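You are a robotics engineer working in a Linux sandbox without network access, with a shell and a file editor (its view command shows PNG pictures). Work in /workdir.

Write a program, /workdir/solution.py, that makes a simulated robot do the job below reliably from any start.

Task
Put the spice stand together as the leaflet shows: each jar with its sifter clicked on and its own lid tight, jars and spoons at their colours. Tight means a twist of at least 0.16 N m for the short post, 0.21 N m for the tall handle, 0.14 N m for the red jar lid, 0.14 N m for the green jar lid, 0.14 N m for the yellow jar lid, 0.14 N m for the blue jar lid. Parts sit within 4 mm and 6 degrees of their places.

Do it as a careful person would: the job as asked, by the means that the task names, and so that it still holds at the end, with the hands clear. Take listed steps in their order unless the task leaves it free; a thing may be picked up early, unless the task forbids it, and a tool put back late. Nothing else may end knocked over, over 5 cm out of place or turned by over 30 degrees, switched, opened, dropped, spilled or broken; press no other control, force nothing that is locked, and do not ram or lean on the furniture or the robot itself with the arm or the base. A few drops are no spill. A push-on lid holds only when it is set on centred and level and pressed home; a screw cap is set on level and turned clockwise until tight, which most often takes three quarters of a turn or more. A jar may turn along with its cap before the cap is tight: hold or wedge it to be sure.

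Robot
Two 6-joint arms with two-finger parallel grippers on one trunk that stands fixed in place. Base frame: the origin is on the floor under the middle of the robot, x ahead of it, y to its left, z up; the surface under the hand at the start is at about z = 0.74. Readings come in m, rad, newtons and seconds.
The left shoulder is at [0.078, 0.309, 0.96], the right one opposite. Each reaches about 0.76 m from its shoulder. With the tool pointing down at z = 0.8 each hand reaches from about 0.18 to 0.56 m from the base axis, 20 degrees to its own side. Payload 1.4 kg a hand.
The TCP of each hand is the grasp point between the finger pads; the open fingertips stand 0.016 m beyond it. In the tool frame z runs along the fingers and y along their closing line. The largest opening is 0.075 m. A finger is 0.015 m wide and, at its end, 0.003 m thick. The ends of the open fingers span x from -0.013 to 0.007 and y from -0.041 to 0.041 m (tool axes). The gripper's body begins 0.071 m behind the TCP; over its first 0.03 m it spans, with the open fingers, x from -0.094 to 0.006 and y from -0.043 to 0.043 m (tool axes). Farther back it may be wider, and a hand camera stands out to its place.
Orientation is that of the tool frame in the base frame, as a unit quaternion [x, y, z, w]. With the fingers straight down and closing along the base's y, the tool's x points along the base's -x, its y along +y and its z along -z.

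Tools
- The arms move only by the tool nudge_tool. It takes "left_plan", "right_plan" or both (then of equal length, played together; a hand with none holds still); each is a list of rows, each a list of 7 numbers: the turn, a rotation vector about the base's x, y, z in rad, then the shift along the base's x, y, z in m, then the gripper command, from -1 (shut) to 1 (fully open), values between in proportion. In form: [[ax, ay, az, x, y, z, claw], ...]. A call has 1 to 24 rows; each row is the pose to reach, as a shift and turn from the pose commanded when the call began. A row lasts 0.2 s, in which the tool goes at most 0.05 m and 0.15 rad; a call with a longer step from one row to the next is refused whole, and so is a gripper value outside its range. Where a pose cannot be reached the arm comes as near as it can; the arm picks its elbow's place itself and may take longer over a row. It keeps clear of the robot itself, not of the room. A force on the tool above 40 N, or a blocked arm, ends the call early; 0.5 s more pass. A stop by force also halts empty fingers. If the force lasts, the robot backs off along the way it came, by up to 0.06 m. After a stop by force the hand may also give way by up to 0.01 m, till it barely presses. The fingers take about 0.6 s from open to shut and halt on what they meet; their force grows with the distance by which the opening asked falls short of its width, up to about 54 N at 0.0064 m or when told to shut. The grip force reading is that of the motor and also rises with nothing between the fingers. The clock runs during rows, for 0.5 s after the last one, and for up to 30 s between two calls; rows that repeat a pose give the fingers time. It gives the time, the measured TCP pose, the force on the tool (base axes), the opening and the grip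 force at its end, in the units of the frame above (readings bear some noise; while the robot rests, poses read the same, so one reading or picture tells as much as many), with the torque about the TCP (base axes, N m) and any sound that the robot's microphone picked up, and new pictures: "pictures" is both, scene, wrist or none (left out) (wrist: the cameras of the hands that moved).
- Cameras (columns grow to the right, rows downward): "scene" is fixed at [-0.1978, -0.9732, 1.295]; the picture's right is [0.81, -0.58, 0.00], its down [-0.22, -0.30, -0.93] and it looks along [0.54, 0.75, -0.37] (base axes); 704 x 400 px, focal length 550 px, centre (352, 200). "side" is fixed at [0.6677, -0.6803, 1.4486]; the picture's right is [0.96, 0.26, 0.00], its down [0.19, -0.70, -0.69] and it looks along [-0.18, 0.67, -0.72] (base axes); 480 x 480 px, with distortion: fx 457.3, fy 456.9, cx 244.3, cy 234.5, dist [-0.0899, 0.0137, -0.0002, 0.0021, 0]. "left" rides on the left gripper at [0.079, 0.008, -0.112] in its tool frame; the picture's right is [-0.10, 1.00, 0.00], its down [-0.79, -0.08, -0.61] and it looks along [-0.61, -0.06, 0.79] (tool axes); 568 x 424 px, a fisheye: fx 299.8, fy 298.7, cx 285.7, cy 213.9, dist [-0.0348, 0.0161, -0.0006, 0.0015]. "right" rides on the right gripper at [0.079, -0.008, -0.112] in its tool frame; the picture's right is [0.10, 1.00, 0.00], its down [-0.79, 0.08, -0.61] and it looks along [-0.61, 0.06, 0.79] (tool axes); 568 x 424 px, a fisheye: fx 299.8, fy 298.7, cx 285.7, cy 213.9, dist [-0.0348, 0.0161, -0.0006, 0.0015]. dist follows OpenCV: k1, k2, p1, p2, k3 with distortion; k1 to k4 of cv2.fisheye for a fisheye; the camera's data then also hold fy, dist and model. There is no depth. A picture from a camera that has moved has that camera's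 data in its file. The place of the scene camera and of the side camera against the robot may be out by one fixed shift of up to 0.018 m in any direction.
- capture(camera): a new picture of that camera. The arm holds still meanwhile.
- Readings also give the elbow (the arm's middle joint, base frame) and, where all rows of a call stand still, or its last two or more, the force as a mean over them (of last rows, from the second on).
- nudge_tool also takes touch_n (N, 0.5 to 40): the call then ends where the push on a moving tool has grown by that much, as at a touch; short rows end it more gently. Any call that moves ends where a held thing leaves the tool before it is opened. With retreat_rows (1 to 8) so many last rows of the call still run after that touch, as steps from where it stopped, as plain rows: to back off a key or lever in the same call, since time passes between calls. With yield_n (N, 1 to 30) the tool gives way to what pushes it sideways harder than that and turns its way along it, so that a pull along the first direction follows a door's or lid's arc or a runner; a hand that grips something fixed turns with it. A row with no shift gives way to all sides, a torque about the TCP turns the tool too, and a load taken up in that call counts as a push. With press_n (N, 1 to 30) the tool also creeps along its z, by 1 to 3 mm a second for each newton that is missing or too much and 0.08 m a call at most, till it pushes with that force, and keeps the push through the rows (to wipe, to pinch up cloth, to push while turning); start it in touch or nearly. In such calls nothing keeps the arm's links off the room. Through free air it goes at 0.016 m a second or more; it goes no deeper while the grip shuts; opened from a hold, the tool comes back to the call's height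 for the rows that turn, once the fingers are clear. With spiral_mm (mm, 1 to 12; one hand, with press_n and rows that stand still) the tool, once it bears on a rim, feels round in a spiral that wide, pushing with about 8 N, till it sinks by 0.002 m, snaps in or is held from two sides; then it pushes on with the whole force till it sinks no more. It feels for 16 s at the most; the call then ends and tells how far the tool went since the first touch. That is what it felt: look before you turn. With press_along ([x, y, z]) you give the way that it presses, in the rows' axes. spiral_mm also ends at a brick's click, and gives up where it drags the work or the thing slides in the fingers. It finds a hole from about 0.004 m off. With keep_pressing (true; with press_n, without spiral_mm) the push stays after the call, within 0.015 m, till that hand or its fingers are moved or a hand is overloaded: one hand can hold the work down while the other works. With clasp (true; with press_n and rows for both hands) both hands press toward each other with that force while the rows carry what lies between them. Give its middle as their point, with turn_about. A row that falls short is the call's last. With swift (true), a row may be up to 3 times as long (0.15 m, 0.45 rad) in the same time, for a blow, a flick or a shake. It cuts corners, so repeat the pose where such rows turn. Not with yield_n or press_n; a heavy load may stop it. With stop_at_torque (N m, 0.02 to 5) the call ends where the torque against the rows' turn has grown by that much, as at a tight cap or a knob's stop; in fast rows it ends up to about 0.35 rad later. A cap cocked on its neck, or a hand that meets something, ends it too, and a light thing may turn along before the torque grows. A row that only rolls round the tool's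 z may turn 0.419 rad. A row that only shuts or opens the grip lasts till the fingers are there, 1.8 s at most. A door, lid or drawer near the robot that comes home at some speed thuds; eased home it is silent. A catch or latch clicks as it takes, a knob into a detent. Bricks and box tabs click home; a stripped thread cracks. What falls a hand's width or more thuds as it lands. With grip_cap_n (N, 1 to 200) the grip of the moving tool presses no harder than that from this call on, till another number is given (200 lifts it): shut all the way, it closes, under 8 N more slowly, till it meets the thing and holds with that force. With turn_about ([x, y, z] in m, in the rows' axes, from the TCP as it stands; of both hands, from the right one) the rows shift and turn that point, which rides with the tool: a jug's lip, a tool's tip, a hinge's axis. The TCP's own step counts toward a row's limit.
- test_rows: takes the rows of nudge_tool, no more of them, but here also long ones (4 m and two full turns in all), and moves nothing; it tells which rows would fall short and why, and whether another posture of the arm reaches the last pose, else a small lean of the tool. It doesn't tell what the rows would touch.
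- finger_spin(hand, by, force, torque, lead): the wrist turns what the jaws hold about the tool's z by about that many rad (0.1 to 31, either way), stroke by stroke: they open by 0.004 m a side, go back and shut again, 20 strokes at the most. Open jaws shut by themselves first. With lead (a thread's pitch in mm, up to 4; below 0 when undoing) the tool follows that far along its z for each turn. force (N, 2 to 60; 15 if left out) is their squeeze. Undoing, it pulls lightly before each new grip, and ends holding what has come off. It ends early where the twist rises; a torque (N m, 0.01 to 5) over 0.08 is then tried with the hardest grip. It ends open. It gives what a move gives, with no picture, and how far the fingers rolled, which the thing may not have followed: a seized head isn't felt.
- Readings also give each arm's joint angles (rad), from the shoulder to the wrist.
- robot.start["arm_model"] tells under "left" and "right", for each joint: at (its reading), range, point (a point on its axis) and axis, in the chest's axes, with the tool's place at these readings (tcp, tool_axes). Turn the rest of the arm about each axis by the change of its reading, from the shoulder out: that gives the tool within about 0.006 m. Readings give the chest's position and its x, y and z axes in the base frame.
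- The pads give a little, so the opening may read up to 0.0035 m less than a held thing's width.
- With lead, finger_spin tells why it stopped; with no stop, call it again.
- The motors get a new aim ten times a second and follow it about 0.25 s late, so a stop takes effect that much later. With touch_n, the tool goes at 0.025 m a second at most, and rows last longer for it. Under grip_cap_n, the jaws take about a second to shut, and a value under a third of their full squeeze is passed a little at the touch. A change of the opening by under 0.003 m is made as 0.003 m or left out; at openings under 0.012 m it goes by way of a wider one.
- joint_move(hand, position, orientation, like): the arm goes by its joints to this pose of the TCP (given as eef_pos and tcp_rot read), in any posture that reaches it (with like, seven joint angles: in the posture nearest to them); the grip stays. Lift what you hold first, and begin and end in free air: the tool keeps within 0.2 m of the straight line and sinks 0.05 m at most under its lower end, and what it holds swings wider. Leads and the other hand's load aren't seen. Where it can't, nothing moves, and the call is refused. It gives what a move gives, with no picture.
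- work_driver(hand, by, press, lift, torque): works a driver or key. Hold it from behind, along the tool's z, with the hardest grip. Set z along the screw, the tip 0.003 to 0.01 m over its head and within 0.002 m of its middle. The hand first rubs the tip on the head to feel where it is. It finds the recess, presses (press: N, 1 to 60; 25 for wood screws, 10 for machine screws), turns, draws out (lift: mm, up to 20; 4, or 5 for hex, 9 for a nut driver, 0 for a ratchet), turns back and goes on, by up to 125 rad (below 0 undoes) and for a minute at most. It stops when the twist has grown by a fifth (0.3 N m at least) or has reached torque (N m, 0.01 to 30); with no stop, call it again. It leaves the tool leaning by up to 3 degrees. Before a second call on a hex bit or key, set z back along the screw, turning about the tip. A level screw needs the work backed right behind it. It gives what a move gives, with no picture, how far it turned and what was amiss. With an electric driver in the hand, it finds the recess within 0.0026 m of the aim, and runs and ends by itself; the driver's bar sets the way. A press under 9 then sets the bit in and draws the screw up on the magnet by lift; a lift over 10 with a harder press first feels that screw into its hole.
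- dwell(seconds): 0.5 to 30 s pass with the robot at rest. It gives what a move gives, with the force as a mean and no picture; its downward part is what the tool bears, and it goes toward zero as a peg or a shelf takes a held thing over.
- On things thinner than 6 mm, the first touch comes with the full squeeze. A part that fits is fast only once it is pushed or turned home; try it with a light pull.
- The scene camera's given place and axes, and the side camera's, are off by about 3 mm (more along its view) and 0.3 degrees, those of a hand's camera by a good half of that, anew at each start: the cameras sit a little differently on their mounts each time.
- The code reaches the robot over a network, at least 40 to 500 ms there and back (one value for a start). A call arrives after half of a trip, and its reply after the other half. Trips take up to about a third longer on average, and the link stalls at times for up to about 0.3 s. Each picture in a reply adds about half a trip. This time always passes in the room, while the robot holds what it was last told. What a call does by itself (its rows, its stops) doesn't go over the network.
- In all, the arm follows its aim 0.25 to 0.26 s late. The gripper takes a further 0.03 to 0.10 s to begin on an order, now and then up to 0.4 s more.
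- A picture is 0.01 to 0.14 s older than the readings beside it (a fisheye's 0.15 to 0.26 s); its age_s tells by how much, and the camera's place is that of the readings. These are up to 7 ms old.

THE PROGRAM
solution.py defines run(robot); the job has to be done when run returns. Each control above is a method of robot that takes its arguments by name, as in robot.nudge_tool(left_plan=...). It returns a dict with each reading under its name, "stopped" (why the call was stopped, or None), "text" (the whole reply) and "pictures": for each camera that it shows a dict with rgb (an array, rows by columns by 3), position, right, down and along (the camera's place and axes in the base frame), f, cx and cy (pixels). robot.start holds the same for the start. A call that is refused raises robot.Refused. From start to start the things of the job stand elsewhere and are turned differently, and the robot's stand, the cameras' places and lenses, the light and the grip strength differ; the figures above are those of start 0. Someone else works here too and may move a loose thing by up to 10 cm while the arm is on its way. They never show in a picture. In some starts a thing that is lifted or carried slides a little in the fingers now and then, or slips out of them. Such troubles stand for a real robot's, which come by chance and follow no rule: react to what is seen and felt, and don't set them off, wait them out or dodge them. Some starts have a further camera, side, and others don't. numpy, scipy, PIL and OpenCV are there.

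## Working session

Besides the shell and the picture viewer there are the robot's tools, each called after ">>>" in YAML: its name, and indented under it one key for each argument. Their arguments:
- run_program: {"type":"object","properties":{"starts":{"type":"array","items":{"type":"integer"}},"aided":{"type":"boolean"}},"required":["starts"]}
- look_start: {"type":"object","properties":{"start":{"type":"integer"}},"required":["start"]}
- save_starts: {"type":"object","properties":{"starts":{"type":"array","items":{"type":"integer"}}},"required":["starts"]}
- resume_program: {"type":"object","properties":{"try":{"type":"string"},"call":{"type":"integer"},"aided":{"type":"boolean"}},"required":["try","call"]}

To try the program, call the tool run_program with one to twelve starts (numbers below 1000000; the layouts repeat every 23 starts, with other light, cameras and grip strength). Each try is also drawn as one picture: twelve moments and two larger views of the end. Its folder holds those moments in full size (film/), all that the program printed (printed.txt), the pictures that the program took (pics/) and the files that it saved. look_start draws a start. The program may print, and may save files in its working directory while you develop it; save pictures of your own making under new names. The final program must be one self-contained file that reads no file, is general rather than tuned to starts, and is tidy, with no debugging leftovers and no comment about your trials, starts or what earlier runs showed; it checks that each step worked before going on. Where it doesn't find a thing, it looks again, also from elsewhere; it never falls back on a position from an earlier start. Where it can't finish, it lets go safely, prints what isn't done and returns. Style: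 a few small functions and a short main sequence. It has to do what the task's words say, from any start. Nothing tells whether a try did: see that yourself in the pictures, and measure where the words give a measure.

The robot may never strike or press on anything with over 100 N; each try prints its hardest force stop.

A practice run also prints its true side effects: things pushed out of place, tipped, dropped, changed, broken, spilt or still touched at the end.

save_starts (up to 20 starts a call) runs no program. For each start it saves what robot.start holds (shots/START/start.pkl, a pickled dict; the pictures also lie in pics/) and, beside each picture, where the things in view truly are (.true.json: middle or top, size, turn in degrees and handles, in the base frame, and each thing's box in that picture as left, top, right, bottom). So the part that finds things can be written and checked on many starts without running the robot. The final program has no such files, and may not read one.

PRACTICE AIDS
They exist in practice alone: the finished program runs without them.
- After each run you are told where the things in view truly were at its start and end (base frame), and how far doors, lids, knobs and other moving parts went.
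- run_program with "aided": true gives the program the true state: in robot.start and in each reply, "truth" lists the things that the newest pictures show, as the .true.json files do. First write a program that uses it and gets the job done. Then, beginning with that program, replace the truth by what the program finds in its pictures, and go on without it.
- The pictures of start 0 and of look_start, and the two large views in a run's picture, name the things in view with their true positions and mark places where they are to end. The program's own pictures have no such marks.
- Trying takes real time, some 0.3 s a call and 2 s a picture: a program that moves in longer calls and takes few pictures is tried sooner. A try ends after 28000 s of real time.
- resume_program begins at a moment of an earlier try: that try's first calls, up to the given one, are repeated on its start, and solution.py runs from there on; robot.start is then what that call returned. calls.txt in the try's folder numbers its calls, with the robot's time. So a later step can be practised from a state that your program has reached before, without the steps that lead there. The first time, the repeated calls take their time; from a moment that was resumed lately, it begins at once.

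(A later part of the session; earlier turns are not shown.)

View /workdir/pics/t.jpg

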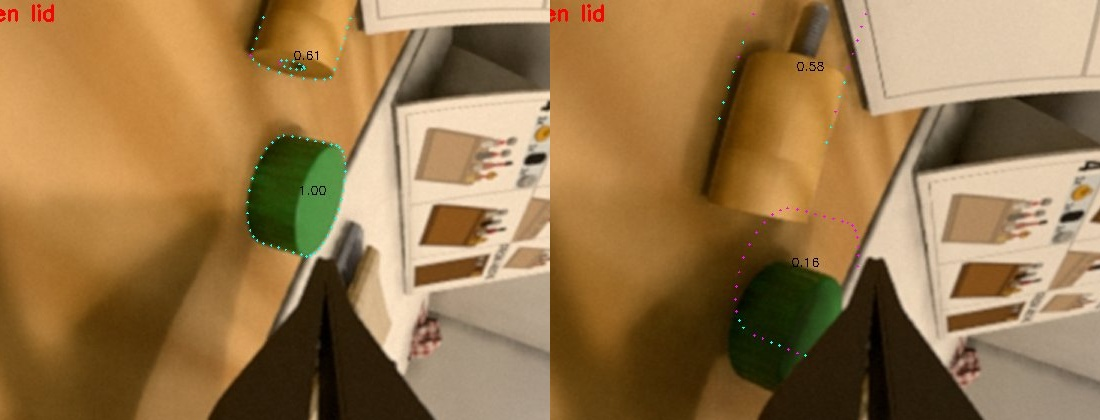

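```bash
cd /workdir && wc -l src/*.py && cat src/f_plan.py
```

```text
   141 src/a_geometry.py
   233 src/b_parts.py
   164 src/c_vision.py
   322 src/d_scene.py
   153 src/e_arm.py
   497 src/f_plan.py
   353 src/g_hands.py
   409 src/h_job.py
  2272 total


# ---------------------------------------------------------------- planning

SHELF_FRONT, SHELF_TOP = 0.16, 0.86      # the robot's own stand
SKY = TABLE + JAR_TOP + 0.015            # over this height nothing that lies loose can be met
AROUND = (0, 15, 28, 36, 44, 53, 65, 77, 90, 105, 120, 131, 138, 145)
GRIPS = {   # places along the axis as (height, radius, cost), the tool's tilts, depths of the pads, grip force
    "base": ([(23, 3.9, 0)], (0, 15, 30, 42), (12,), 50),
    "post": ([(6, 13.5, 1.5), (13, 13.5, 0.3), (21, 13.5, 0), (30, 13.5, 0), (53, 3.9, 1.5)], AROUND, (15, 9, 3), 40),
    "handle": ([(7, 11, 1.5), (36, 7.4, 0.2), (46, 7.4, 0), (56, 7.3, 0), (84, 15, 1)], AROUND, (13, 8, 3), 40),
    "plate": ([(16, 9.7, 0)], (0, 12, 24, 36, 46), (11,), 45),
    "jar": ([(45, 23, 1), (64, 23, 0), (86, 18, 0.6)], (0, 12, 24, 35, 45, 55, 66, 78), (11, 6), 30),
    "sifter": ([(5, 18.5, 0)], (0, 10, 20, 30, 40, 48), (15.5, 13.5, 12), 25),
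    "lid": ([(12, 22.9, 0)], (0, 10, 20, 30, 40, 48), (14, 11, 8), 35),
    "spoon": ([(58, 5.25, 0)], (48, 55, 62, 69, 76, 90), (15, 13, 11), 30),
    "press": ([(8.7, 0, 0)], (0, 10, 20, 30, 40), (16, 17, 18, 19), 40)}
SPINS = about(Z, circle(24))
PLAY = 5 * MM        # the least room beside each open finger
Grips = namedtuple("Grips", "tools widths costs points blind")
Move = namedtuple("Move", "arm part grip tool goal")
Stroke = namedtuple("Stroke", "arm tool width span cost")
Fit = namedtuple("Fit", "mouth rest slack push spacing")    # mouth, rest: heights where a part enters and is let go
FITS = {kind: Fit(*np.multiply(sizes, [MM, MM, MM, 1, MM])) for kind, *sizes in (
    ("post", 12, 5, 4, 2, 0.55), ("plate", 20, 0, 5, 0.5, 0.8), ("handle", 12, 5, 4, 2, 0.6),
    ("jar", 48, 0, 6, 1.5, 1.1), ("sifter", 6, 1.5, 2, 1.5, 0.55), ("lid", 18.7, 5.5, 7, 1.5, 0.7),
    ("spoon", 62, 15, 10, 0.3, 0.85))}
PRESSES = {"post": 3, "handle": 3, "sifter": 30, "lid": 25}     # newtons downward while a part is worked


def blindness(part, tool, width):
    """The cost of seeing little of a tall part, above all of its lower half, when it is held so."""
    eye = apply(tool, EYE)
    points = part.shape.outline(eye)[:, :3]
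    points = points[~hidden(points, eye, part.shape.rods) & ~screened(points, eye, tool, width)]
    lower = (points[:, 2] < part.height / 2).sum()
    return 0 if part.height < 0.05 else 3 * max(1 - lower / 20, 0) ** 2 if len(points) > 17 else np.inf


@cache
def grips(kind, colour, use=None):
    """The ways to hold a part: tool poses in its frame, by grip and by spin about the gripped axis."""
    part, (places, tilts, depths, _) = Part(kind, colour), GRIPS[use or kind]
    part.parent = namedtuple("Origin", "pose")(np.eye(4))
    tilts = {*(-t for t in tilts), *(t for t in tilts if kind != "spoon" or t > 65)}    # or the fingers meet its bowl
    rows = []
    for centre in SOCKETS.values() if kind == "plate" else [np.zeros(3)]:
        for height, radius, cost in places:
            for tilt in sorted(tilts):
                for depth in np.minimum(depths, 11 if kind == "post" and radius < 4 else 99):   # or its stud pops out
                    point, width = centre + height * MM * Z, 2 * radius * MM
                    tools = shift(point) @ SPINS @ tool_pose(np.zeros(3), 0, tilt * DEG) @ shift(-depth * MM * Z)
                    balls = hand_balls(0, width)
                    gap = (part.distance(apply(tools, balls[:, :3])) - balls[:, 3]).min(1)
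                    costs = np.where(gap > -0.4 * MM, cost + 0.004 * depth ** 2, np.inf)
                    if np.isfinite(costs).any():
                        rows.append((tools, width, costs, point, [blindness(part, tools[0], width)]))
    return Grips(*map(np.array, zip(*rows)))


@cache
def pinches(colour):
    """Tool poses, in a spoon's frame, that take its bowl from above by its depth or its width, and their openings."""
    length, r = np.multiply(SPOONS[colour], MM)
    spin, tilt, depth = (a.ravel() for a in np.meshgrid(circle(4), np.arange(-3, 4) * 14 * DEG, [12.5, 15.5]))
    flat = np.abs(np.sin(spin)) > 0.5
    points = np.outer(np.where(flat, 4.5 * MM - r / 2, 3 * MM), X) + (length - r) * Z
    return tool_pose(points, spin, tilt) @ shift(np.outer(-depth * MM, Z)), np.where(flat, r, 2 * r)


def patch(parts):
    """The borders of the piece of table on which these parts lie."""
    points = np.vstack([apply(part.pose, part.shape.skin) for part in parts])[:, :2].astype(np.float32)
    return ConvexHull(cv2.approxPolyDP(cv2.convexHull(points), 0.004, True)[:, 0]).equations


def remoteness(points):
    """How far points lie from the nearer shoulder, seen from above."""
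    return np.min([norm((points - shoulder(side))[..., :2]) for side in (1, -1)], 0)


def outside(borders, points):
    return points[..., :2] @ borders[:, :2].T + borders[:, 2]


def own_gap(side, centres, radii):
    """How far balls keep from the robot's shelf, the arm's mount and the other arm where it is parked."""
    shelf = np.maximum(centres[..., 0] - SHELF_FRONT, centres[..., 2] - SHELF_TOP)
    mount = np.maximum(norm((centres - shoulder(side))[..., :2]) - 0.06, centres[..., 2] - 1.0)
    other = norm(centres - [0.22, -0.34 * side, 1.08]) - 0.135
    return (np.min([shelf, mount, other], 0) - radii).min(-1) - 0.005


def aim_gap(arm, q, opening, press=0):
    """The same for the pose that has to be commanded to get these joint angles and this push downward.
    The robot also stops where a joint stays too far behind its aim."""
    ahead = -press * GIVE * jacobian(arm.side, q, fk(arm.side, q)[..., :3, 3])[..., 2, :] if press else 0 * q
    q = q - arm.error[:6] + ahead
    return np.min([own_gap(arm.side, *arm_balls(arm.side, q, opening)) - 0.004 - 0.0002 * press,
                   margin(q) + 0.02, 0.34 - np.abs(ahead).max(-1)], 0)


class Planner:
    """Finds holds, free spots and ways that keep the arms clear of everything. Only the patch of table
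    within the hull is known to be free."""

    def __init__(self, scene):
        self.scene, self.hull, self.taboo = scene, np.array([[0, 0, -1.0]]), []
        self.random, self.whim, self.ghosts = np.random.default_rng(0), 0, []

    def fixed_gap(self, arm, centres, radii):
        """How far balls keep from the table, from what may stand around the patch, and from the robot."""
        height, beyond = centres[..., 2] - self.scene.table.pose[2, 3], outside(self.hull, centres) - 0.025
        slope = (height[..., None] - 1.7 * beyond) / 2
        around = np.where(self.hull[:, 0] > 0.35, slope, np.maximum(slope, height[..., None] - 0.045)).min(-1)
        room = np.minimum(np.where(beyond.max(-1) > 0, around, 1), height) - radii
        return np.minimum(room.min(-1), own_gap(arm.side, centres, radii))

    @staticmethod
    def part_gaps(parts, centres, radii):
        """How far balls keep from each of the parts, up to 25 mm."""
        gaps = np.full((*centres.shape[:-2], len(parts)), 0.025)
        low, high = centres.min(-2) - 0.07, centres.max(-2) + 0.07
        for k, part in enumerate(parts):
            close = ((low < part.middle + part.reach) & (high > part.middle - part.reach)).all(-1)
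            points = centres[close]
            near = norm(points - part.middle) < part.reach + radii + 0.025
            gap = np.full(near.shape, np.inf)
            gap[near] = part.distance(points[near])
            gaps[close, k] = np.minimum((gap - radii).min(-1), 0.025)
        return gaps

    @staticmethod
    def balls(arm, q, opening):
        """Centres and radii of the arm and its load."""
        centres, radii = arm_balls(arm.side, q, opening)
        if not arm.load:
            return centres, radii
        skin = apply(fk(arm.side, q) @ arm.load.local, arm.load.shape.skin)
        return np.concatenate([centres, skin], -2), np.r_[radii, np.zeros(skin.shape[-2])]

    def gap(self, arm, q, opening):
        """How far the arm and its load keep from everything."""
        centres, radii = self.balls(arm, q, opening)
        gaps = self.part_gaps([part for part in self.scene.known if part is not arm.load], centres, radii)
        return np.min([self.fixed_gap(arm, centres, radii), aim_gap(arm, q, opening), gaps.min(-1, initial=1)], 0)

    def depth(self, arm, q):
        """How far the arm or its load reaches down under the SKY."""
        centres, radii = self.balls(arm, q, OPEN)
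        return np.maximum(SKY - (centres[..., 2] - radii).min(-1), 0)

    def shortfall(self, arm, tools, widths):
        """How far back from these tool poses the hand has to stay for its open fingers to clear the table."""
        tips = hand_balls(arm.side, widths + 2 * PLAY)[..., np.r_[0:3, len(FINGER):len(FINGER) + 3], :]
        low = (apply(tools, tips[..., :3])[..., 2] - tips[..., 3]).min(-1) - self.scene.table.pose[2, 3]
        return np.maximum(1 * MM - low, 0) / np.maximum(-tools[..., 2, 2], 0.2)

    def rate(self, arm, part, tools, widths, rise, clearing=5, press=0, leeway=0):
        """The cost of having the hand on a part at these tool poses; each loose part in the way adds to it."""
        ways = np.stack([tools, tools @ shift(-0.025 * Z), tools @ shift(-0.06 * Z), shift(rise * Z) @ tools], 1)
        q, spare = ik(arm.side, ways)
        others = [other for other in self.scene.known if other is not part] + self.ghosts
        costs = np.full(len(tools), np.inf)
        ok = np.flatnonzero(spare.min(1) > 0.07 - 13 * leeway)
        ok = ok[self.fixed_gap(arm, *arm_balls(arm.side, q[ok, 0], widths[ok])) > -0.3 * MM - leeway]
        for way, force in ((0, 0), (2, 0), (0, press))[:3 if press else 2]:
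            ok = ok[aim_gap(arm, q[ok, way], widths[ok] + 2 * PLAY * (not force), force) > -leeway]
        centres, radii = arm_balls(arm.side, q[ok], widths[ok, None] + 2 * PLAY)
        body = slice(2 * len(FINGER), None)
        fixed = self.fixed_gap(arm, centres[..., body, :], radii[body]).min(1)
        gaps = self.part_gaps(others, centres, radii).min(1)
        blocked = (gaps < 0.5 * MM - leeway) & np.array([other.loose for other in others], bool)
        least = np.minimum(fixed, np.where(blocked, 1, gaps).min(1, initial=1))
        costs[ok] = (np.where(least > 0.5 * MM - leeway, 0, np.inf) + np.maximum(1 - least / 0.008, 0) ** 2
                     + np.where(blocked, clearing, 0).sum(1) + 6 * np.maximum(0.3 - spare[ok].min(1), 0)
                     + 0.8 * (1 + tools[ok, 2, 2]) + 3 * tools[ok, 2, 1] ** 2
                     + (self.shortfall(arm, tools[ok], widths[ok]) / (3 * MM)) ** 2)
        return costs

    def holds(self, part, pose, rise=0.03, clearing=5, use=None, press=0):
        """The cost of each arm, grip and spin on a part at this pose."""
        ways = grips(part.kind, part.colour, use)
        own = ways.costs
        if part.spins(pose) and part.parent is not part.holder:
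            own = np.broadcast_to(own.min(1, keepdims=True), own.shape)
        costs = np.full((2, *own.shape), np.inf)
        grip, spin = np.nonzero(np.isfinite(own))
        for k, arm in enumerate(self.scene.arms):
            tools = pose @ ways.tools[grip, spin]
< truncated lines 231-296 >
...tanceTransform(free, cv2.DIST_L2, 5)

    def spots(self, part, avoid, count=5, turns=6):
        """Poses in which a part could wait on the table: the roomiest few for each way to stand or lie."""
        room, poses = np.minimum(self.room(part, avoid) - part.radius, 0.06), []
        awkward = 0.4 * np.maximum(np.abs(remoteness(GRID) - 0.4) - 0.06, 0)
        rests = [part.rest(False)] * (part.kind != "spoon")
        if part.long or part.lying:
            rests += [about(Z, yaw) @ part.rest(True) for yaw in circle(turns) + 0.2 + self.whim]
        for rest in rests:
            axis = apply(rest, np.outer(np.linspace(0, part.height, 5), Z))[:, :2]
            least = np.min([np.roll(room, steps, (0, 1)) for steps in np.rint(-axis / CELL).astype(int)], 0)
            merit = np.where(least > 0.01, least - awkward, -1)
            for _ in range(count):
                if merit.max() > -1:
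                    point = GRID.reshape(-1, 3)[merit.argmax()]
                    merit[around(point, 0.06)] = -1
                    poses.append(self.scene.table.spot(point) @ rest)
        return poses

    def route(self, part, goals, rise, avoid):
        """The cheapest chain of picks and set-downs that brings a part to one of the goals."""
        def node(pose, rise=0.03):
            costs = self.holds(part, pose, rise)
            puts = costs + ways.blind if pose[2, 2] > 0.7 else costs
            return pose, costs, puts.min(2, keepdims=True) if part.spins(pose) else puts

        def cost(chain):
            return sum(3 + (a[1] + b[2]).min() for a, b in zip(chain, chain[1:]))

        def cheapest(chains):
            return min(chains, key=cost)

        ways, moves = grips(part.kind, part.colour), []
        rolls = np.arange(3 if part.round and part.lying else 1) * 5 * DEG
        first = min(map(node, part.pose @ about(Z, rolls)), key=lambda start: start[1].min())
        ends = [node(goal, rise) for goal in goals]
        chain = cheapest([[first, end] for end in ends])
        for excess, count, turns in ((6.5, 5, 6), (20, 12, 12)):
            if cost(chain) > excess + first[1].min() + min(end[2].min() for end in ends):
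                stops = [stop for stop in map(node, self.spots(part, avoid, count, turns)) if stop[1].min() < np.inf]
                tails = [cheapest([[stop, end] for end in ends]) for stop in stops]
                tails += [cheapest([[stop, *tail] for tail in tails]) for stop in stops]
                chain = cheapest([chain] + [[first, *tail] for tail in tails])
        if not np.isfinite(cost(chain)):
            return []
        for a, b in zip(chain, chain[1:]):
            arm, grip, spin = np.unravel_index((a[1] + b[2]).argmin(), a[1].shape)
            last = b[1][arm, grip].argmin() if part.spins(b[0]) else spin
            tools = np.stack([a[0] @ ways.tools[grip, spin], b[0] @ ways.tools[grip, last]])
            moves.append((Move(self.scene.arms[arm], part, grip, inv(part.pose) @ tools[0], b[0]), tools))
        return moves

    def clearing(self, blocker, avoid, depth):
        """The next move that takes a part out of the way."""
        spots = self.spots(blocker, avoid, 4 if blocker.lying else 6) if depth < 2 else []
        spots = [spot for spot in spots if not self.hemmed(blocker, spot)] or spots
        return self.next_move(blocker, spots, 0.03, avoid, depth + 1) if spots else None

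    def unblock(self, moves, rise, avoid, depth, room=0.5 * MM):
        """The first of these moves, or, where a part is in their way, the move that clears it."""
        base, blockers = self.scene.base, []
        avoid = [*avoid, (base.middle, base.radius + 0.022)]
        for move, tools in moves:
            arm, part = move.arm, move.part
            others = [other for other in self.scene.known if other is not part and other.loose]
            width = 0 if move.grip is None else grips(part.kind, part.colour).widths[move.grip] + 2 * PLAY
            ways = [tools, shift(rise * Z) @ tools, tools @ shift(-0.025 * Z), tools @ shift(-0.06 * Z)]
            q = ik(arm.side, np.vstack(ways))[0]
            gaps = self.part_gaps(others, *arm_balls(arm.side, q, width)).min(0)
            skin = apply(move.goal, part.shape.skin)
            blockers += [other for other, gap in zip(others, gaps) if min(gap, other.distance(skin).min()) < room]
            centres, radii = arm_balls(arm.side, q, OPEN)
            avoid += [(c, r) for row in centres for c, r in zip(row, radii) if c[2] - r < SKY]
            avoid.append((apply(move.goal, part.height / 2 * Z), part.reach))
        return self.clearing(blockers[0], avoid, depth) if blockers else moves[0][0]

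    def next_move(self, part, goals, rise, avoid=(), depth=0):
        """The first move on a part's way to one of the goals: its own, or that of a part in the way."""
        base = self.scene.base
        if moves := self.route(part, goals, rise, [*avoid, (base.middle, base.radius + 0.022)]):
            return self.unblock(moves, rise, avoid, depth)
        return self.pull(part) if remoteness(part.middle) > 0.55 and part.kind not in ("jar", "plate") else None

    def berth(self):
        """The next move that brings the base within easy reach: its own, or that of a part in its way."""
        base, others = self.scene.base, [part for part in self.scene.known if part is not self.scene.base]
        points = GRID[::3, ::3].reshape(-1, 3)
        inside = outside(self.hull, points).max(-1) < -0.06
        points = points[inside & (remoteness(points) < 0.44) & (points[:, 0] > 0.375)]
        steps = (points - base.middle) * [1, 1, 0]
        lanes = base.middle + np.linspace(0, 1, 6)[:, None] * steps[:, None]
        skins = [apply(part.pose, part.shape.skin) for part in others]
        gaps = np.array([norm((lanes[:, :, None] - skin)[..., :2]).min(-1) for skin in skins])
        blocked = gaps.min(-1) < np.minimum(gaps[..., 0] - 0.004, base.radius + 0.022)
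        costs = 25 * norm(steps) + [{"plate": 99, "jar": 1.5}.get(part.kind, 1) for part in others] @ blocked
        best = (costs + self.whim * self.random.random(len(costs))).argmin()
        avoid = [(point, base.radius + 0.025) for point in lanes[best]]
        if blocked[:, best].any():
            moves = (self.clearing(others[k], avoid, 0) for k in np.flatnonzero(blocked[:, best]))
            return next(filter(None, moves), None)
        goal, ways = shift(steps[best]) @ base.pose, grips("base", None)
        costs = self.holds(base, base.pose, 0.005) + self.holds(base, goal, 0.005)
        k, grip, spin = np.unravel_index(costs.argmin(), costs.shape)
        move = Move(self.scene.arms[k], base, grip, ways.tools[grip, spin], goal)
        return self.unblock([(move, np.stack([base.pose, goal]) @ move.tool)], 0.005, avoid, 0)

    def pull(self, part):
        """A move that draws a far part nearer with the shut fingertips. They bear on its top beyond the middle,
        or it would tip up or roll away."""
        yaw, pitch, roll, beyond = (a.ravel() * scale for scale, a in zip((DEG, DEG, DEG, MM), np.meshgrid(
            [-15, 0, 15], [35, 45, 55, 62, 67, 72], [-105, -90, -60, 0, 60, 90, 105], [4, 8, 13])))
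        height, radius, _ = np.array(min(GRIPS[part.kind][0], key=lambda place: place[2])) * MM
        top = apply(part.pose, height * Z) + radius * Z if part.lying else apply(part.pose, part.height * Z)
        others, best, least = [other for other in self.scene.known if other is not part], None, 99
        for arm in self.scene.arms:
            back = unit((shoulder(arm.side) - part.middle) * [1, 1, 0])
            spots = top + 0.003 * Z - np.outer(beyond, back)
            steps = shift(np.outer(1.6 * beyond + 0.025 * (not part.lying), back))
            tools = tool_pose(spots, np.arctan2(-back[1], -back[0]) + yaw, pitch, roll) @ shift(-14.5 * MM * Z)
            ways = np.stack([tools, shift(0.015 * Z) @ tools, steps @ tools], 1)
            q, spare = ik(arm.side, ways)
            centres, radii = arm_balls(arm.side, q, 0)
            blocked = self.part_gaps(others, centres, radii).min(1) < 0.008
            costs = (blocked @ [2 if other.loose else 99 for other in others] + 10 * np.maximum(0.2 - spare.min(1), 0)
                     + pitch + np.abs(yaw) + 0.03 / beyond + self.whim * self.random.random(len(yaw)))
            costs[(spare.min(1) < 0.02) | (self.fixed_gap(arm, centres, radii).min(1) < 0.002)] = np.inf
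            if costs.min() < least:
                k, least = costs.argmin(), costs.min()
                best = Move(arm, part, None, inv(part.pose) @ tools[k], steps[k] @ part.pose), ways[k]
        return best and self.unblock([best], 0.015, [], 0, 0.008)

    def vantages(self, part, count, arms=None):
        """Arms and tool poses that show a part closely, each from another side."""
        yaw, pitch, roll, back = (a.ravel() for a in np.meshgrid(
            [-0.6, 0, 0.6], [0, 0.35, 0.7, 1.0], [-1.6, -0.8, 0, 0.8, 1.6], [0.09, 0.12, 0.15, 0.19, 0.23]))
        options = []
        for arm in arms or [arm for arm in self.scene.arms if not arm.load]:
            heading = np.arctan2(*(part.middle - shoulder(arm.side))[1::-1])
            tools = tool_pose(part.middle, heading + yaw, pitch, roll) @ shift(np.outer(-back, Z))
            q, spare = ik(arm.side, tools)
            q = q[spare > 0.12]
            for tool in fk(arm.side, q[(self.gap(arm, q, OPEN) > 0.02) & (self.depth(arm, q) == 0)]):
                eye = apply(tool, EYE)
                covered = hidden(apply(part.pose, part.shape.skin), eye, self.scene.rods(but=part)).mean()
                options.append([norm(eye - part.middle) / 0.08 + 6 * covered, unit(eye - part.middle), arm, tool])
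        chosen = []
        while options and len(chosen) < count:
            _, sight, *place = min(options, key=lambda option: option[0])
            chosen.append(place)
            for option in options:
                option[0] += 4 * max(option[1] @ sight, 0) ** 2
        return chosen

    def descent(self, arm, tool):
        """Heights over a pose from which to look on the way down: first from the SKY, then from the pose."""
        rises = np.arange(0.02, self.depth(arm, ik(arm.side, tool)[0]) + 0.015, 0.01)
        q, spare = ik(arm.side, shift(np.outer(rises, Z)) @ tool)
        clear = self.gap(arm, q, arm.gap if arm.load else arm.opening) > 0.008
        return [*rises[(spare > 0.07) & clear][-1:], 0]


class Way:
    """A way for an arm to the joint angles in end that leads over or round everything, and keeps a jar upright."""

    def __init__(self, planner, arm, end):
        self.planner, self.arm, self.ends = planner, arm, np.array([arm.joints, end])
        self.opening = arm.gap if arm.load else arm.opening
        self.jar = arm.load and arm.load.kind == "jar" and not arm.load.lying
        self.tools, self.rooms = fk(arm.side, self.ends), planner.gap(arm, self.ends, self.opening)
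        self.limits = LIMITS.T + [[0.06, 0.06, 0.36, 0.06, 0.06, 0.06], [-0.06] * 6]
        self.clearance = 0.018

    def solve(self, tools):
        return np.clip(ik(self.arm.side, tools)[0], *self.limits)

    def tilts(self, tools):
        """The turns that would set the held jar upright."""
        axes = (tools @ self.arm.load.local)[..., :3, 2]
        return unit(np.cross(axes, Z)) * np.arccos(np.minimum(axes[..., 2:], 1))

    def level(self, q):
        """The nearest joint angles that tilt the jar no more than it is tilted at the ends."""
        if not self.jar:
            return q
        tools = fk(self.arm.side, q)
        tilts = self.tilts(tools)
        excess = unit(tilts) * np.maximum(norm(tilts) - norm(self.tilts(self.tools)).max(), 0)[..., None]
        return self.solve(frame(turn(excess) @ tools[..., :3, :3], tools[..., :3, 3]))

    def leg(self, a, b):
        rows = int(stride(*fk(self.arm.side, np.array([a, b]))) / (0.55 if self.arm.load else 0.72) + 1)
        return np.vstack([a, self.level(np.linspace(a, b, 2 * rows + 1)[1:-1]), b])

    def free(self, *corners):
        """Whether the arm keeps its distance along these corners; near an end it keeps what it has there."""
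        path = np.vstack([self.leg(a, b) for a, b in zip(corners, corners[1:])])
        tools = fk(self.arm.side, path)
        if self.jar and (norm(self.tilts(tools)).max() > norm(self.tilts(self.tools)).max() + 15 * DEG
                         or stride(tools[:-1], tools[1:]).max() > 1):
            return False
        gone = np.array([stride(end, tools) for end in self.tools])
        needed = np.minimum(self.clearance, (self.rooms[:, None] + self.clearance / 3 * gone).min(0) - 0.002)
        return (self.planner.gap(self.arm, path, self.opening) >= needed).all()

    def hop(self):
        """The lowest free way that goes up, across and down, if need be by the arm's own side."""
        A, B = self.tools
        across = stride(shift((B - A)[2, 3] * Z) @ A, B) > 1
        ups, downs = np.array([0, 0.03, 0.06, 0.1, 0.15]) + across * self.planner.depth(self.arm, self.ends)[:, None]
        aside = tool_pose([0.33, 0.2 * self.arm.side, 1.04], -0.35 * self.arm.side, 0.3)
        for via in ([], [aside]):
            for up, down in sorted(((a, b) for a in ups for b in downs), key=sum):
                tools = [shift(up * Z) @ A] * int(up > 0) + via + [shift(down * Z) @ B] * int(down > 0)
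                if self.free(*(corners := [self.ends[0], *map(self.solve, tools), self.ends[1]])):
                    return corners
        return None

    def wander(self):
        """Grows a tree of free legs from each end, till the two can be joined."""
        random, trees = self.planner.random, [[[q]] for q in self.ends]
        bounds = np.clip([self.ends.min(0) - 0.6, self.ends.max(0) + 0.6], *self.limits)
        for k in range(800):
            aim, own = random.uniform(*bounds), k % 2
            branch = min(trees[own], key=lambda b: norm(b[-1] - aim))
            branch = [*branch, self.level(branch[-1] + random.uniform(0.08, 0.6) * unit(aim - branch[-1]))]
            if self.free(*branch[-2:]):
                trees[own].append(branch)
                mate = min(trees[1 - own], key=lambda b: norm(b[-1] - branch[-1]))
                if self.free(branch[-1], mate[-1]):
                    return self.shorten(mate + branch[::-1] if own else branch + mate[::-1])
        return None

    def shorten(self, corners):
        k = next((k for k in range(len(corners) - 1, 1, -1) if self.free(corners[0], corners[k])), 1)
        return corners[:1] + self.shorten(corners[k:]) if len(corners) > 1 else corners

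    def path(self):
        for self.clearance, search in zip((0.018, 0.012, 0.015, 0.006), (self.hop, self.hop, self.wander, self.wander)):
            if corners := search():
                return np.vstack([self.leg(a, b)[::2] for a, b in zip(corners, corners[1:])])[1:]
        raise Trouble(f"no free way for the {self.arm.hand} arm")
```

```bash
cd /workdir && cat src/g_hands.py
```

```text
# ---------------------------------------------------------------- looking and handling

PARK = (0.24, 0.34, 1.0, 0, 0, 0)       # x, y to the arm's own side, z, heading from outward, pitch, roll
LOOKOUTS = [(0.28, 0.20, 1.00, 0, 0, 0), (0.38, 0.29, 1.02, 0, 0.35, 0.5), (0.48, 0.22, 1.00, 0, 0.55, -0.4),
            (0.48, 0.08, 0.99, 0, 0.5, 0.3), (0.37, 0.03, 0.98, -0.5, 0.35, -0.3), (0.27, 0.06, 0.99, 0, 0.05, 0.9),
            (0.38, 0.16, 0.97, 1.0, 0.35, 0), (0.38, 0.16, 0.97, -0.8, 0.3, -0.6)]


def lookout(arm, x, y, z, yaw, pitch, roll):
    heading = np.arctan2(y - 0.3, x - 0.06) + yaw
    return tool_pose([x, arm.side * y, z], arm.side * heading, pitch, arm.side * roll)


class Cell:
    """The two arms, what they know of the table, and what they can do on it."""

    def __init__(self, robot):
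        self.robot, self.arms = robot, [Arm(robot, hand) for hand in ("left", "right")]
        self.scene = Scene(self.arms)
        self.planner = Planner(self.scene)
        self.core, self.tours = self.planner.hull, 0
        self.suspects, self.fresh, self.stale, self.upset = set(), set(), False, False

    def tour(self):
        """Pictures of the table from both hands, each time from somewhat different places."""
        views = []
        for arm in self.arms:
            for place in [] if arm.load else LOOKOUTS:
                whim = self.planner.random.uniform(-1, 1, 6) * [0.03, 0.03, 0.01, 0.2, 0.05, 0.3] * (self.tours > 0)
                pose = lookout(arm, *(place + whim))
                q, spare = ik(arm.side, pose)
                if spare > 0.05 and self.planner.gap(arm, q[None], OPEN)[0] > 0.015:
                    self.travel(arm, pose)
                    views.append(arm.picture())
        self.tours += 1
        return views

    def survey(self):
        """Looks the table over, calibrates the arms and finds the parts."""
        scene, planner = self.scene, self.planner
        for arm in self.arms:
            arm.reset()
        views = self.tour()
        scene.calibrate(views)
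        for count in (10, 18, 20):
            for part in scene.all[:count]:
                if part.lost:
                    self.find(part, views)
            for view in views:
                scene.absorb(view)
            if not scene.known:
                raise Trouble("no part is in sight")
            planner.hull = patch(scene.known)
            self.core = patch([part for part in scene.known if part.round])
        if scene.plate.found:
            planner.taboo.append((scene.plate.middle, 0.1))
        for _ in range(3):
            if any(part.lost for part in scene.all if part.kind not in ("spoon", "sifter")):
                self.search()

    def search(self):
        """Looks the table over again for parts that are missing, have moved, or have not been seen clearly."""
        self.stale = False
        views = self.tour()
        shares = {part: 0 for part in self.scene.all if part.lost and part.parent not in (None, *self.arms)}
        for part in shares:
            part.lost = False
        for view in views:
            for part, share in self.scene.absorb(view).items():
                shares[part] = max(share, shares.get(part, 0))
        for part in self.scene.known:
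            part.lost = shares.get(part, 1) < 0.5 and not part.seated
        for part in self.scene.all:
            if part.vague and all(part is not arm.load for arm in self.arms):
                self.find(part, views)

    def find(self, part, views):
        """Finds a part in the pictures, unless an earlier find was clearer. A mounted plate stands for the base."""
        if part.wooden:
            return self.find_wooden(part, views)
        scene = self.scene
        sought = scene.plate if part is scene.base and scene.plate.seated else part
        evidence, pose = scene.find(sought, views, outside(self.planner.hull, GRID).max(-1) < 0.13)
        if sought is not part:
            pose = pose @ inv(sought.pose) @ part.pose
            pose = scene.table.spot(pose[:3, 3], rotvec(pose)[2])
        if evidence > max(part.evidence * (not part.lost), 0.27) or (part.lost and not part.socketed):
            scene.put(part, pose, scene.table, sigma(4, 3, 3, 3) if part.kind == "plate" else sigma(0.2, 4, 3, 0.2))
            part.evidence, part.lost = evidence, evidence < (0.5 if part.kind == "sifter" else 0.27)

    def find_wooden(self, part, views):
        """Wood is hard to tell from the table: looks closely at one likely place after another, the old one first."""
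        scene, old, ruled_out, views = self.scene, (part.parent, part.local), [], list(views)
        areas = [outside(self.core, GRID).max(-1) < 0.13] * 5 + [outside(self.planner.hull, GRID).max(-1) < 0.05] * 2
        if part.parent not in (None, *self.arms):
            areas = [around(part.middle, 0.13)] * 2 + areas[2:]
        if part.parent is scene.table and self.examine(part, scene.settled(part, part.pose), views):
            return
        for area in areas:
            for place in ruled_out:
                area = area & ~around(place, 0.025)
            _, pose = scene.find(part, views, area, ruled_out)
            if self.examine(part, pose, views):
                return
            ruled_out.append(apply(pose, part.height / 2 * Z))
        part.parent, part.local = old

    def close_views(self, part):
        """Pictures of a part from three sides. They are taken in for all else, while this part counts as lost."""
        views = []
        for arm, tool in self.planner.vantages(part, 3):
            self.travel(arm, tool)
            views.append(arm.picture())
        part.lost = True
        for view in views:
            self.notice(view)
        return views

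    def examine(self, part, pose, views):
        """Whether close pictures, which are added to the views, show a wooden part at about this place."""
        scene = self.scene
        scene.put(part, pose, scene.table, sigma(0.2, 6, 8, 0.2))
        middle, close = shift(part.middle), self.close_views(part)
        views += close
        poses = [pose, middle @ about(Z, np.pi) @ inv(middle) @ pose,
                 scene.find(part, close, around(middle[:3, 3], 0.03))[1]]
        pose = scene.best_fit(part, poses, close, (sigma(0, 6, 8, 0), sigma(0, 2, 2, 0)))
        scene.put(part, scene.settled(part, pose), scene.table, sigma(0.2, 4, 3, 0.2))
        support = sum(scene.absorb(view, part).get(part, 0.42) - 0.52 for view in close)
        part.evidence, part.lost = 1, support <= 0 or scene.overlaps(part, part.pose)
        return not part.lost

    def parking(self, arm):
        """The pose in which a hand waits; its load keeps its tilt."""
        pose = lookout(arm, *PARK)
        if not arm.load:
            return pose
        spots = shift(pose[:3, 3] + np.outer([0.03, 0.09, 0.15], X))
        poses = (spots[:, None] @ SPINS @ frame(arm.pose[:3, :3])).reshape(-1, 4, 4)
        q, spare = ik(arm.side, poses)
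        unfit = (spare < 0.1) | (self.planner.gap(arm, q, arm.gap) < 0.02)
        return poses[(norm(q - ik(arm.side, pose)[0]) + 99 * unfit).argmin()]

    def travel(self, arm, pose):
        """Takes a hand to a pose by a free way, with the other arm out of it."""
        for other in self.arms:
            if other is not arm and stride(other.pose, parked := self.parking(other)) > 1 + bool(other.load):
                other.drive(Way(self.planner, other, ik(other.side, parked)[0]).path())
        arm.drive(Way(self.planner, arm, ik(arm.side, pose)[0]).path())

    def notice(self, view, first=None):
        """Takes in a picture, and notes loose parts that seem gone."""
        support = self.scene.absorb(view, first)
        gone = {part for part, share in support.items() if share < 0.25 and part.parent is self.scene.table
                and norm(part.middle - view.tool[:3, 3]) < (0.35 if part.kind in ("jar", "base") else 0.15)}
        self.stale |= not gone <= self.suspects
        self.suspects |= gone
        self.fresh |= support.keys()
        return support

    def look(self, arm, part, unseen=0):
        """Takes a picture. Gives the share of this part's edges that are where they should be."""
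        if arm.load:
            self.scene.loosen(arm.load, np.array([0.15, 0.3, 0.15, 0.3, 0.1, 0.3]) * np.repeat([DEG, MM], 3), arm.pose)
        return self.notice(arm.picture(), part).get(part, unseen)

    def inspect(self, part, good=lambda: True):
        """Looks at a part from up to three sides, till it is seen well. Gives the best share of its edges found."""
        seen = 0
        for arm, tool in self.planner.vantages(part, 3):
            self.travel(arm, tool)
            if part.seated:
                self.scene.jostle(part)
            seen = max(seen, share := self.look(arm, part))
            if share >= 0.5 and good():
                break
        return seen

    def watch(self, arm, pose):
        """Looks for each loose jar that could have been moved to where the hand is going."""
        centres, radii = arm_balls(arm.side, ik(arm.side, pose)[0], OPEN)
        low = centres[centres[:, 2] - radii < SKY - 0.01]
        for jar in self.scene.jars if len(low) and getattr(arm.load, "kind", None) != "jar" else []:
            if jar.found and jar.loose and jar not in self.fresh and jar.distance(low).min() < 0.11:
                for _, tool in self.planner.vantages(jar, 1, [arm]):
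                    self.travel(arm, tool)
                    self.look(arm, jar)

    def descend(self, arm, part, pose):
        """Comes down to the pose that the function gives, once a look from above has shown that all is as it was."""
        seen, self.fresh = 0, set()
        for rise in self.planner.descent(arm, pose()):
            self.travel(arm, shift(rise * Z) @ pose())
            seen = self.check_load(arm) if arm.load else self.look(arm, part)
            if rise:
                self.watch(arm, pose() @ shift(0.03 * Z))
            if self.stale:
                raise Trouble("something has been moved")
        return seen

    def opening(self, arm, part, tool, width):
        """The widest useful opening that keeps the fingers off the neighbours."""
        others = [other for other in self.scene.known if other is not part]
        q = ik(arm.side, tool @ shift(np.outer([0, -0.02, -0.04], Z)))[0]
        for play in (0.012, 0.008):
            gaps = self.planner.part_gaps(others, *arm_balls(arm.side, q, min(width + 2 * play, OPEN)))
            if gaps.min() > 3 * MM and aim_gap(arm, q, width + 2 * play).min() > 0:
                return min(width + 2 * play, OPEN)
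        return width + 2 * PLAY

    def reach_for(self, arm, part, tool, width):
        """Brings the open fingers round a part, looking at it on the way. Where the closing line slants,
        they narrow step by step to stay over the table, and close gently, the upper one first."""
        arm.opening = self.opening(arm, part, part.pose @ tool, width)
        for inspected in (False, True):
            seen = self.descend(arm, part, lambda: part.pose @ tool @ shift(-0.06 * Z))
            arm.glide(part.pose @ tool @ shift(-0.02 * Z))
            if self.look(arm, part, seen) >= 0.36 or inspected:
                break
            arm.glide(arm.pose @ shift(-0.04 * Z))
            if self.inspect(part) < 0.36:
                part.lost = not part.seated
                raise Trouble(f"the {part.name} is not where it was")
        pose = part.pose @ tool
        short, slant = pose @ shift(-self.planner.shortfall(arm, pose, width) * Z), pose[2, 1]
        if abs(slant) < 0.15:
            arm.settle(short, within=1.3 * MM)
            return
        arm.settle(pose @ shift(-0.02 * Z), within=2 * MM)
        arm.jaws(width + 2 * PLAY)
        arm.settle(short @ shift(-0.003 * Z), within=1.3 * MM)
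        self.look(arm, part)
        arm.jaws(width + 1.2 * PLAY)
        arm.settle(part.pose @ tool @ shift(-np.sign(slant) * MM * Y), within=1.3 * MM)
        arm.jaws(0, 6)

    def pick(self, move):
        """Takes a part and lifts it."""
        arm, part, scene = move.arm, move.part, self.scene
        ways = grips(part.kind, part.colour)
        width, point = ways.widths[move.grip], ways.points[move.grip]
        self.reach_for(arm, part, move.tool, width)
        arm.jaws(0, GRIPS[part.kind][3])
        if not -4.5 * MM < arm.gap - width < 3 * MM:
            self.stale = True
            raise Trouble(f"the fingers missed the {part.name}")
        arm.origin, local = part.pose, inv(arm.pose) @ part.pose
        axis, point = local[:3, 2], apply(local, point)
        square = frame(turn(np.cross(axis, unit(axis * [1, 0, 1]))))
        local = shift(point * [1, 0, 1]) @ square @ shift(-point) @ local
        doubt = np.array([0.7, 1, 0.7, 0.8, 0.3, 0.8] if part.round and not part.lying else [1, 2, 1, 1.5, 0.3, 1.5])
        scene.put(part, arm.pose @ local, arm, doubt * np.repeat([DEG, MM], 3), arm.pose @ shift(point))
        if not part.round:
            scene.loosen(part, sigma(0, 5, 0, 0), part.pose @ shift(ways.points[move.grip]))
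        arm.load, arm.width, part.seated = part, width, False
        arm.glide(shift(0.03 * Z) @ arm.pose, 0.3)
        self.check_load(arm)

    def check_load(self, arm):
        """Measures how a part sits in the fingers, and notices if it has left them."""
        part = arm.load
        seen = self.look(arm, part, 0.4)
        if arm.gap < arm.width - 5 * MM:
            arm.load, part.lost, self.stale = None, True, True
            raise Trouble(f"the {part.name} has left the fingers")
        return seen

    def let_go(self, arm, width):
        """Opens the fingers and draws them back."""
        arm.jaws(min(width + 2 * PLAY, OPEN))
        arm.load, arm.bias = None, arm.bias * 0
        arm.glide(arm.pose @ shift(-0.05 * Z), 0.3)

    def spins(self, arm, goal, rise):
        """The tool poses, in the goal's frame, in which the held part could be brought there, and their costs."""
        part = arm.load
        tools = (SPINS if part.spins(goal) else about(Z, np.arange(-1, 2) * 0.1 * (goal[2, 2] > 0.7))) @ inv(part.local)
        costs = self.planner.rate(arm, part, goal @ tools, np.full(len(tools), arm.width), rise, np.inf, 0, 3 * MM)
        return tools, np.minimum(costs, 99)

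    def spin_for(self, arm, goal, rise):
        tools, costs = self.spins(arm, goal, rise)
        if costs.min() == 99:
            raise Trouble(f"the {arm.load.name} cannot be put there as it is held")
        return tools[costs.argmin()]

    @staticmethod
    def fitted(arm, tool):
        """The tool pose nearest to this one that puts the held part exactly on the goal's axis."""
        D = tool @ arm.load.local
        return about(Z, np.arctan2(D[1, 0] - D[0, 1], D[0, 0] + D[1, 1])) @ inv(arm.load.local)

    def set_down(self, arm, goal, over=0):
        """Puts the held part on the table, or lets go of it a little over it."""
        part, scene = arm.load, self.scene
        tool = self.spin_for(arm, shift(over * Z) @ goal, 0.03)
        self.descend(arm, part, lambda: shift((over + 0.03) * Z) @ goal @ self.fitted(arm, tool))
        goal = shift((over + (scene.settled(part, goal) - goal)[2, 3]) * Z) @ goal
        arm.glide(shift(0.004 * Z) @ goal @ self.fitted(arm, tool), 0.3)
        arm.push([shift(-0.001 * Z) @ goal @ self.fitted(arm, tool)], -2.0 * Z)
        arm.relax()
        scene.put(part, scene.settled(part, part.pose), scene.table, sigma(0.2, 5, 3, 0.2))
        self.let_go(arm, arm.width)
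        self.stale |= self.look(arm, part) < 0.36

    def draw(self, move, force):
        """Slides a part that the hand grips or bears on along the table, and notes where it should then be."""
        arm, part, start = move.arm, move.part, move.arm.pose
        step = (move.goal - part.pose)[:3, 3] * [1, 1, 0]
        poses = between(start, shift(step) @ start, int(norm(step) / (4 * MM)) + 1)
        stopped = arm.push(poses, force[0] * unit(step) - force[1] * Z)
        arm.relax()
        gone = shift((arm.pose - start)[:3, 3] * [1, 1, 0])
        self.scene.put(part, gone @ part.pose, self.scene.table, sigma(0.1, 5, 4, 0.1))
        if stopped:
            raise Trouble(f"the {part.name} does not slide")

    def slide_base(self, move):
        """Slides the base by its stud."""
        arm, width = move.arm, grips("base", None).widths[move.grip]
        self.reach_for(arm, move.part, move.tool, width)
        arm.jaws(0, GRIPS["base"][3])
        if abs(arm.gap - width) > 4.5 * MM:
            raise Trouble("the fingers missed the stud of the base")
        self.draw(move, (5, -1))
        self.let_go(arm, width)
        self.stale |= self.look(arm, move.part) < 0.5

    def pull(self, move):
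        """Draws a part that is too far off to be gripped nearer with the fingertips."""
        arm, part = move.arm, move.part
        arm.jaws(0, GRIPS["press"][3])
        step = move.goal @ inv(part.pose)
        self.descend(arm, part, lambda: shift(0.015 * Z) @ step @ part.pose @ move.tool)
        arm.settle(shift(0.012 * Z) @ part.pose @ move.tool, within=2 * MM)
        self.look(arm, part)
        arm.push([shift(-0.004 * Z) @ part.pose @ move.tool], -3 * Z, 16 * MM * Z)
        self.draw(move, (1.5, 3))
        arm.glide(shift(0.03 * Z) @ arm.pose)
        arm.jaws(OPEN)
        self.stale |= self.look(arm, part) < 0.5

    def carry_out(self, move):
        """Brings a part to another place on the table."""
        if move.part is self.scene.base:
            self.slide_base(move)
        elif move.grip is None:
            self.pull(move)
        else:
            self.pick(move)
            self.set_down(move.arm, move.goal)
```

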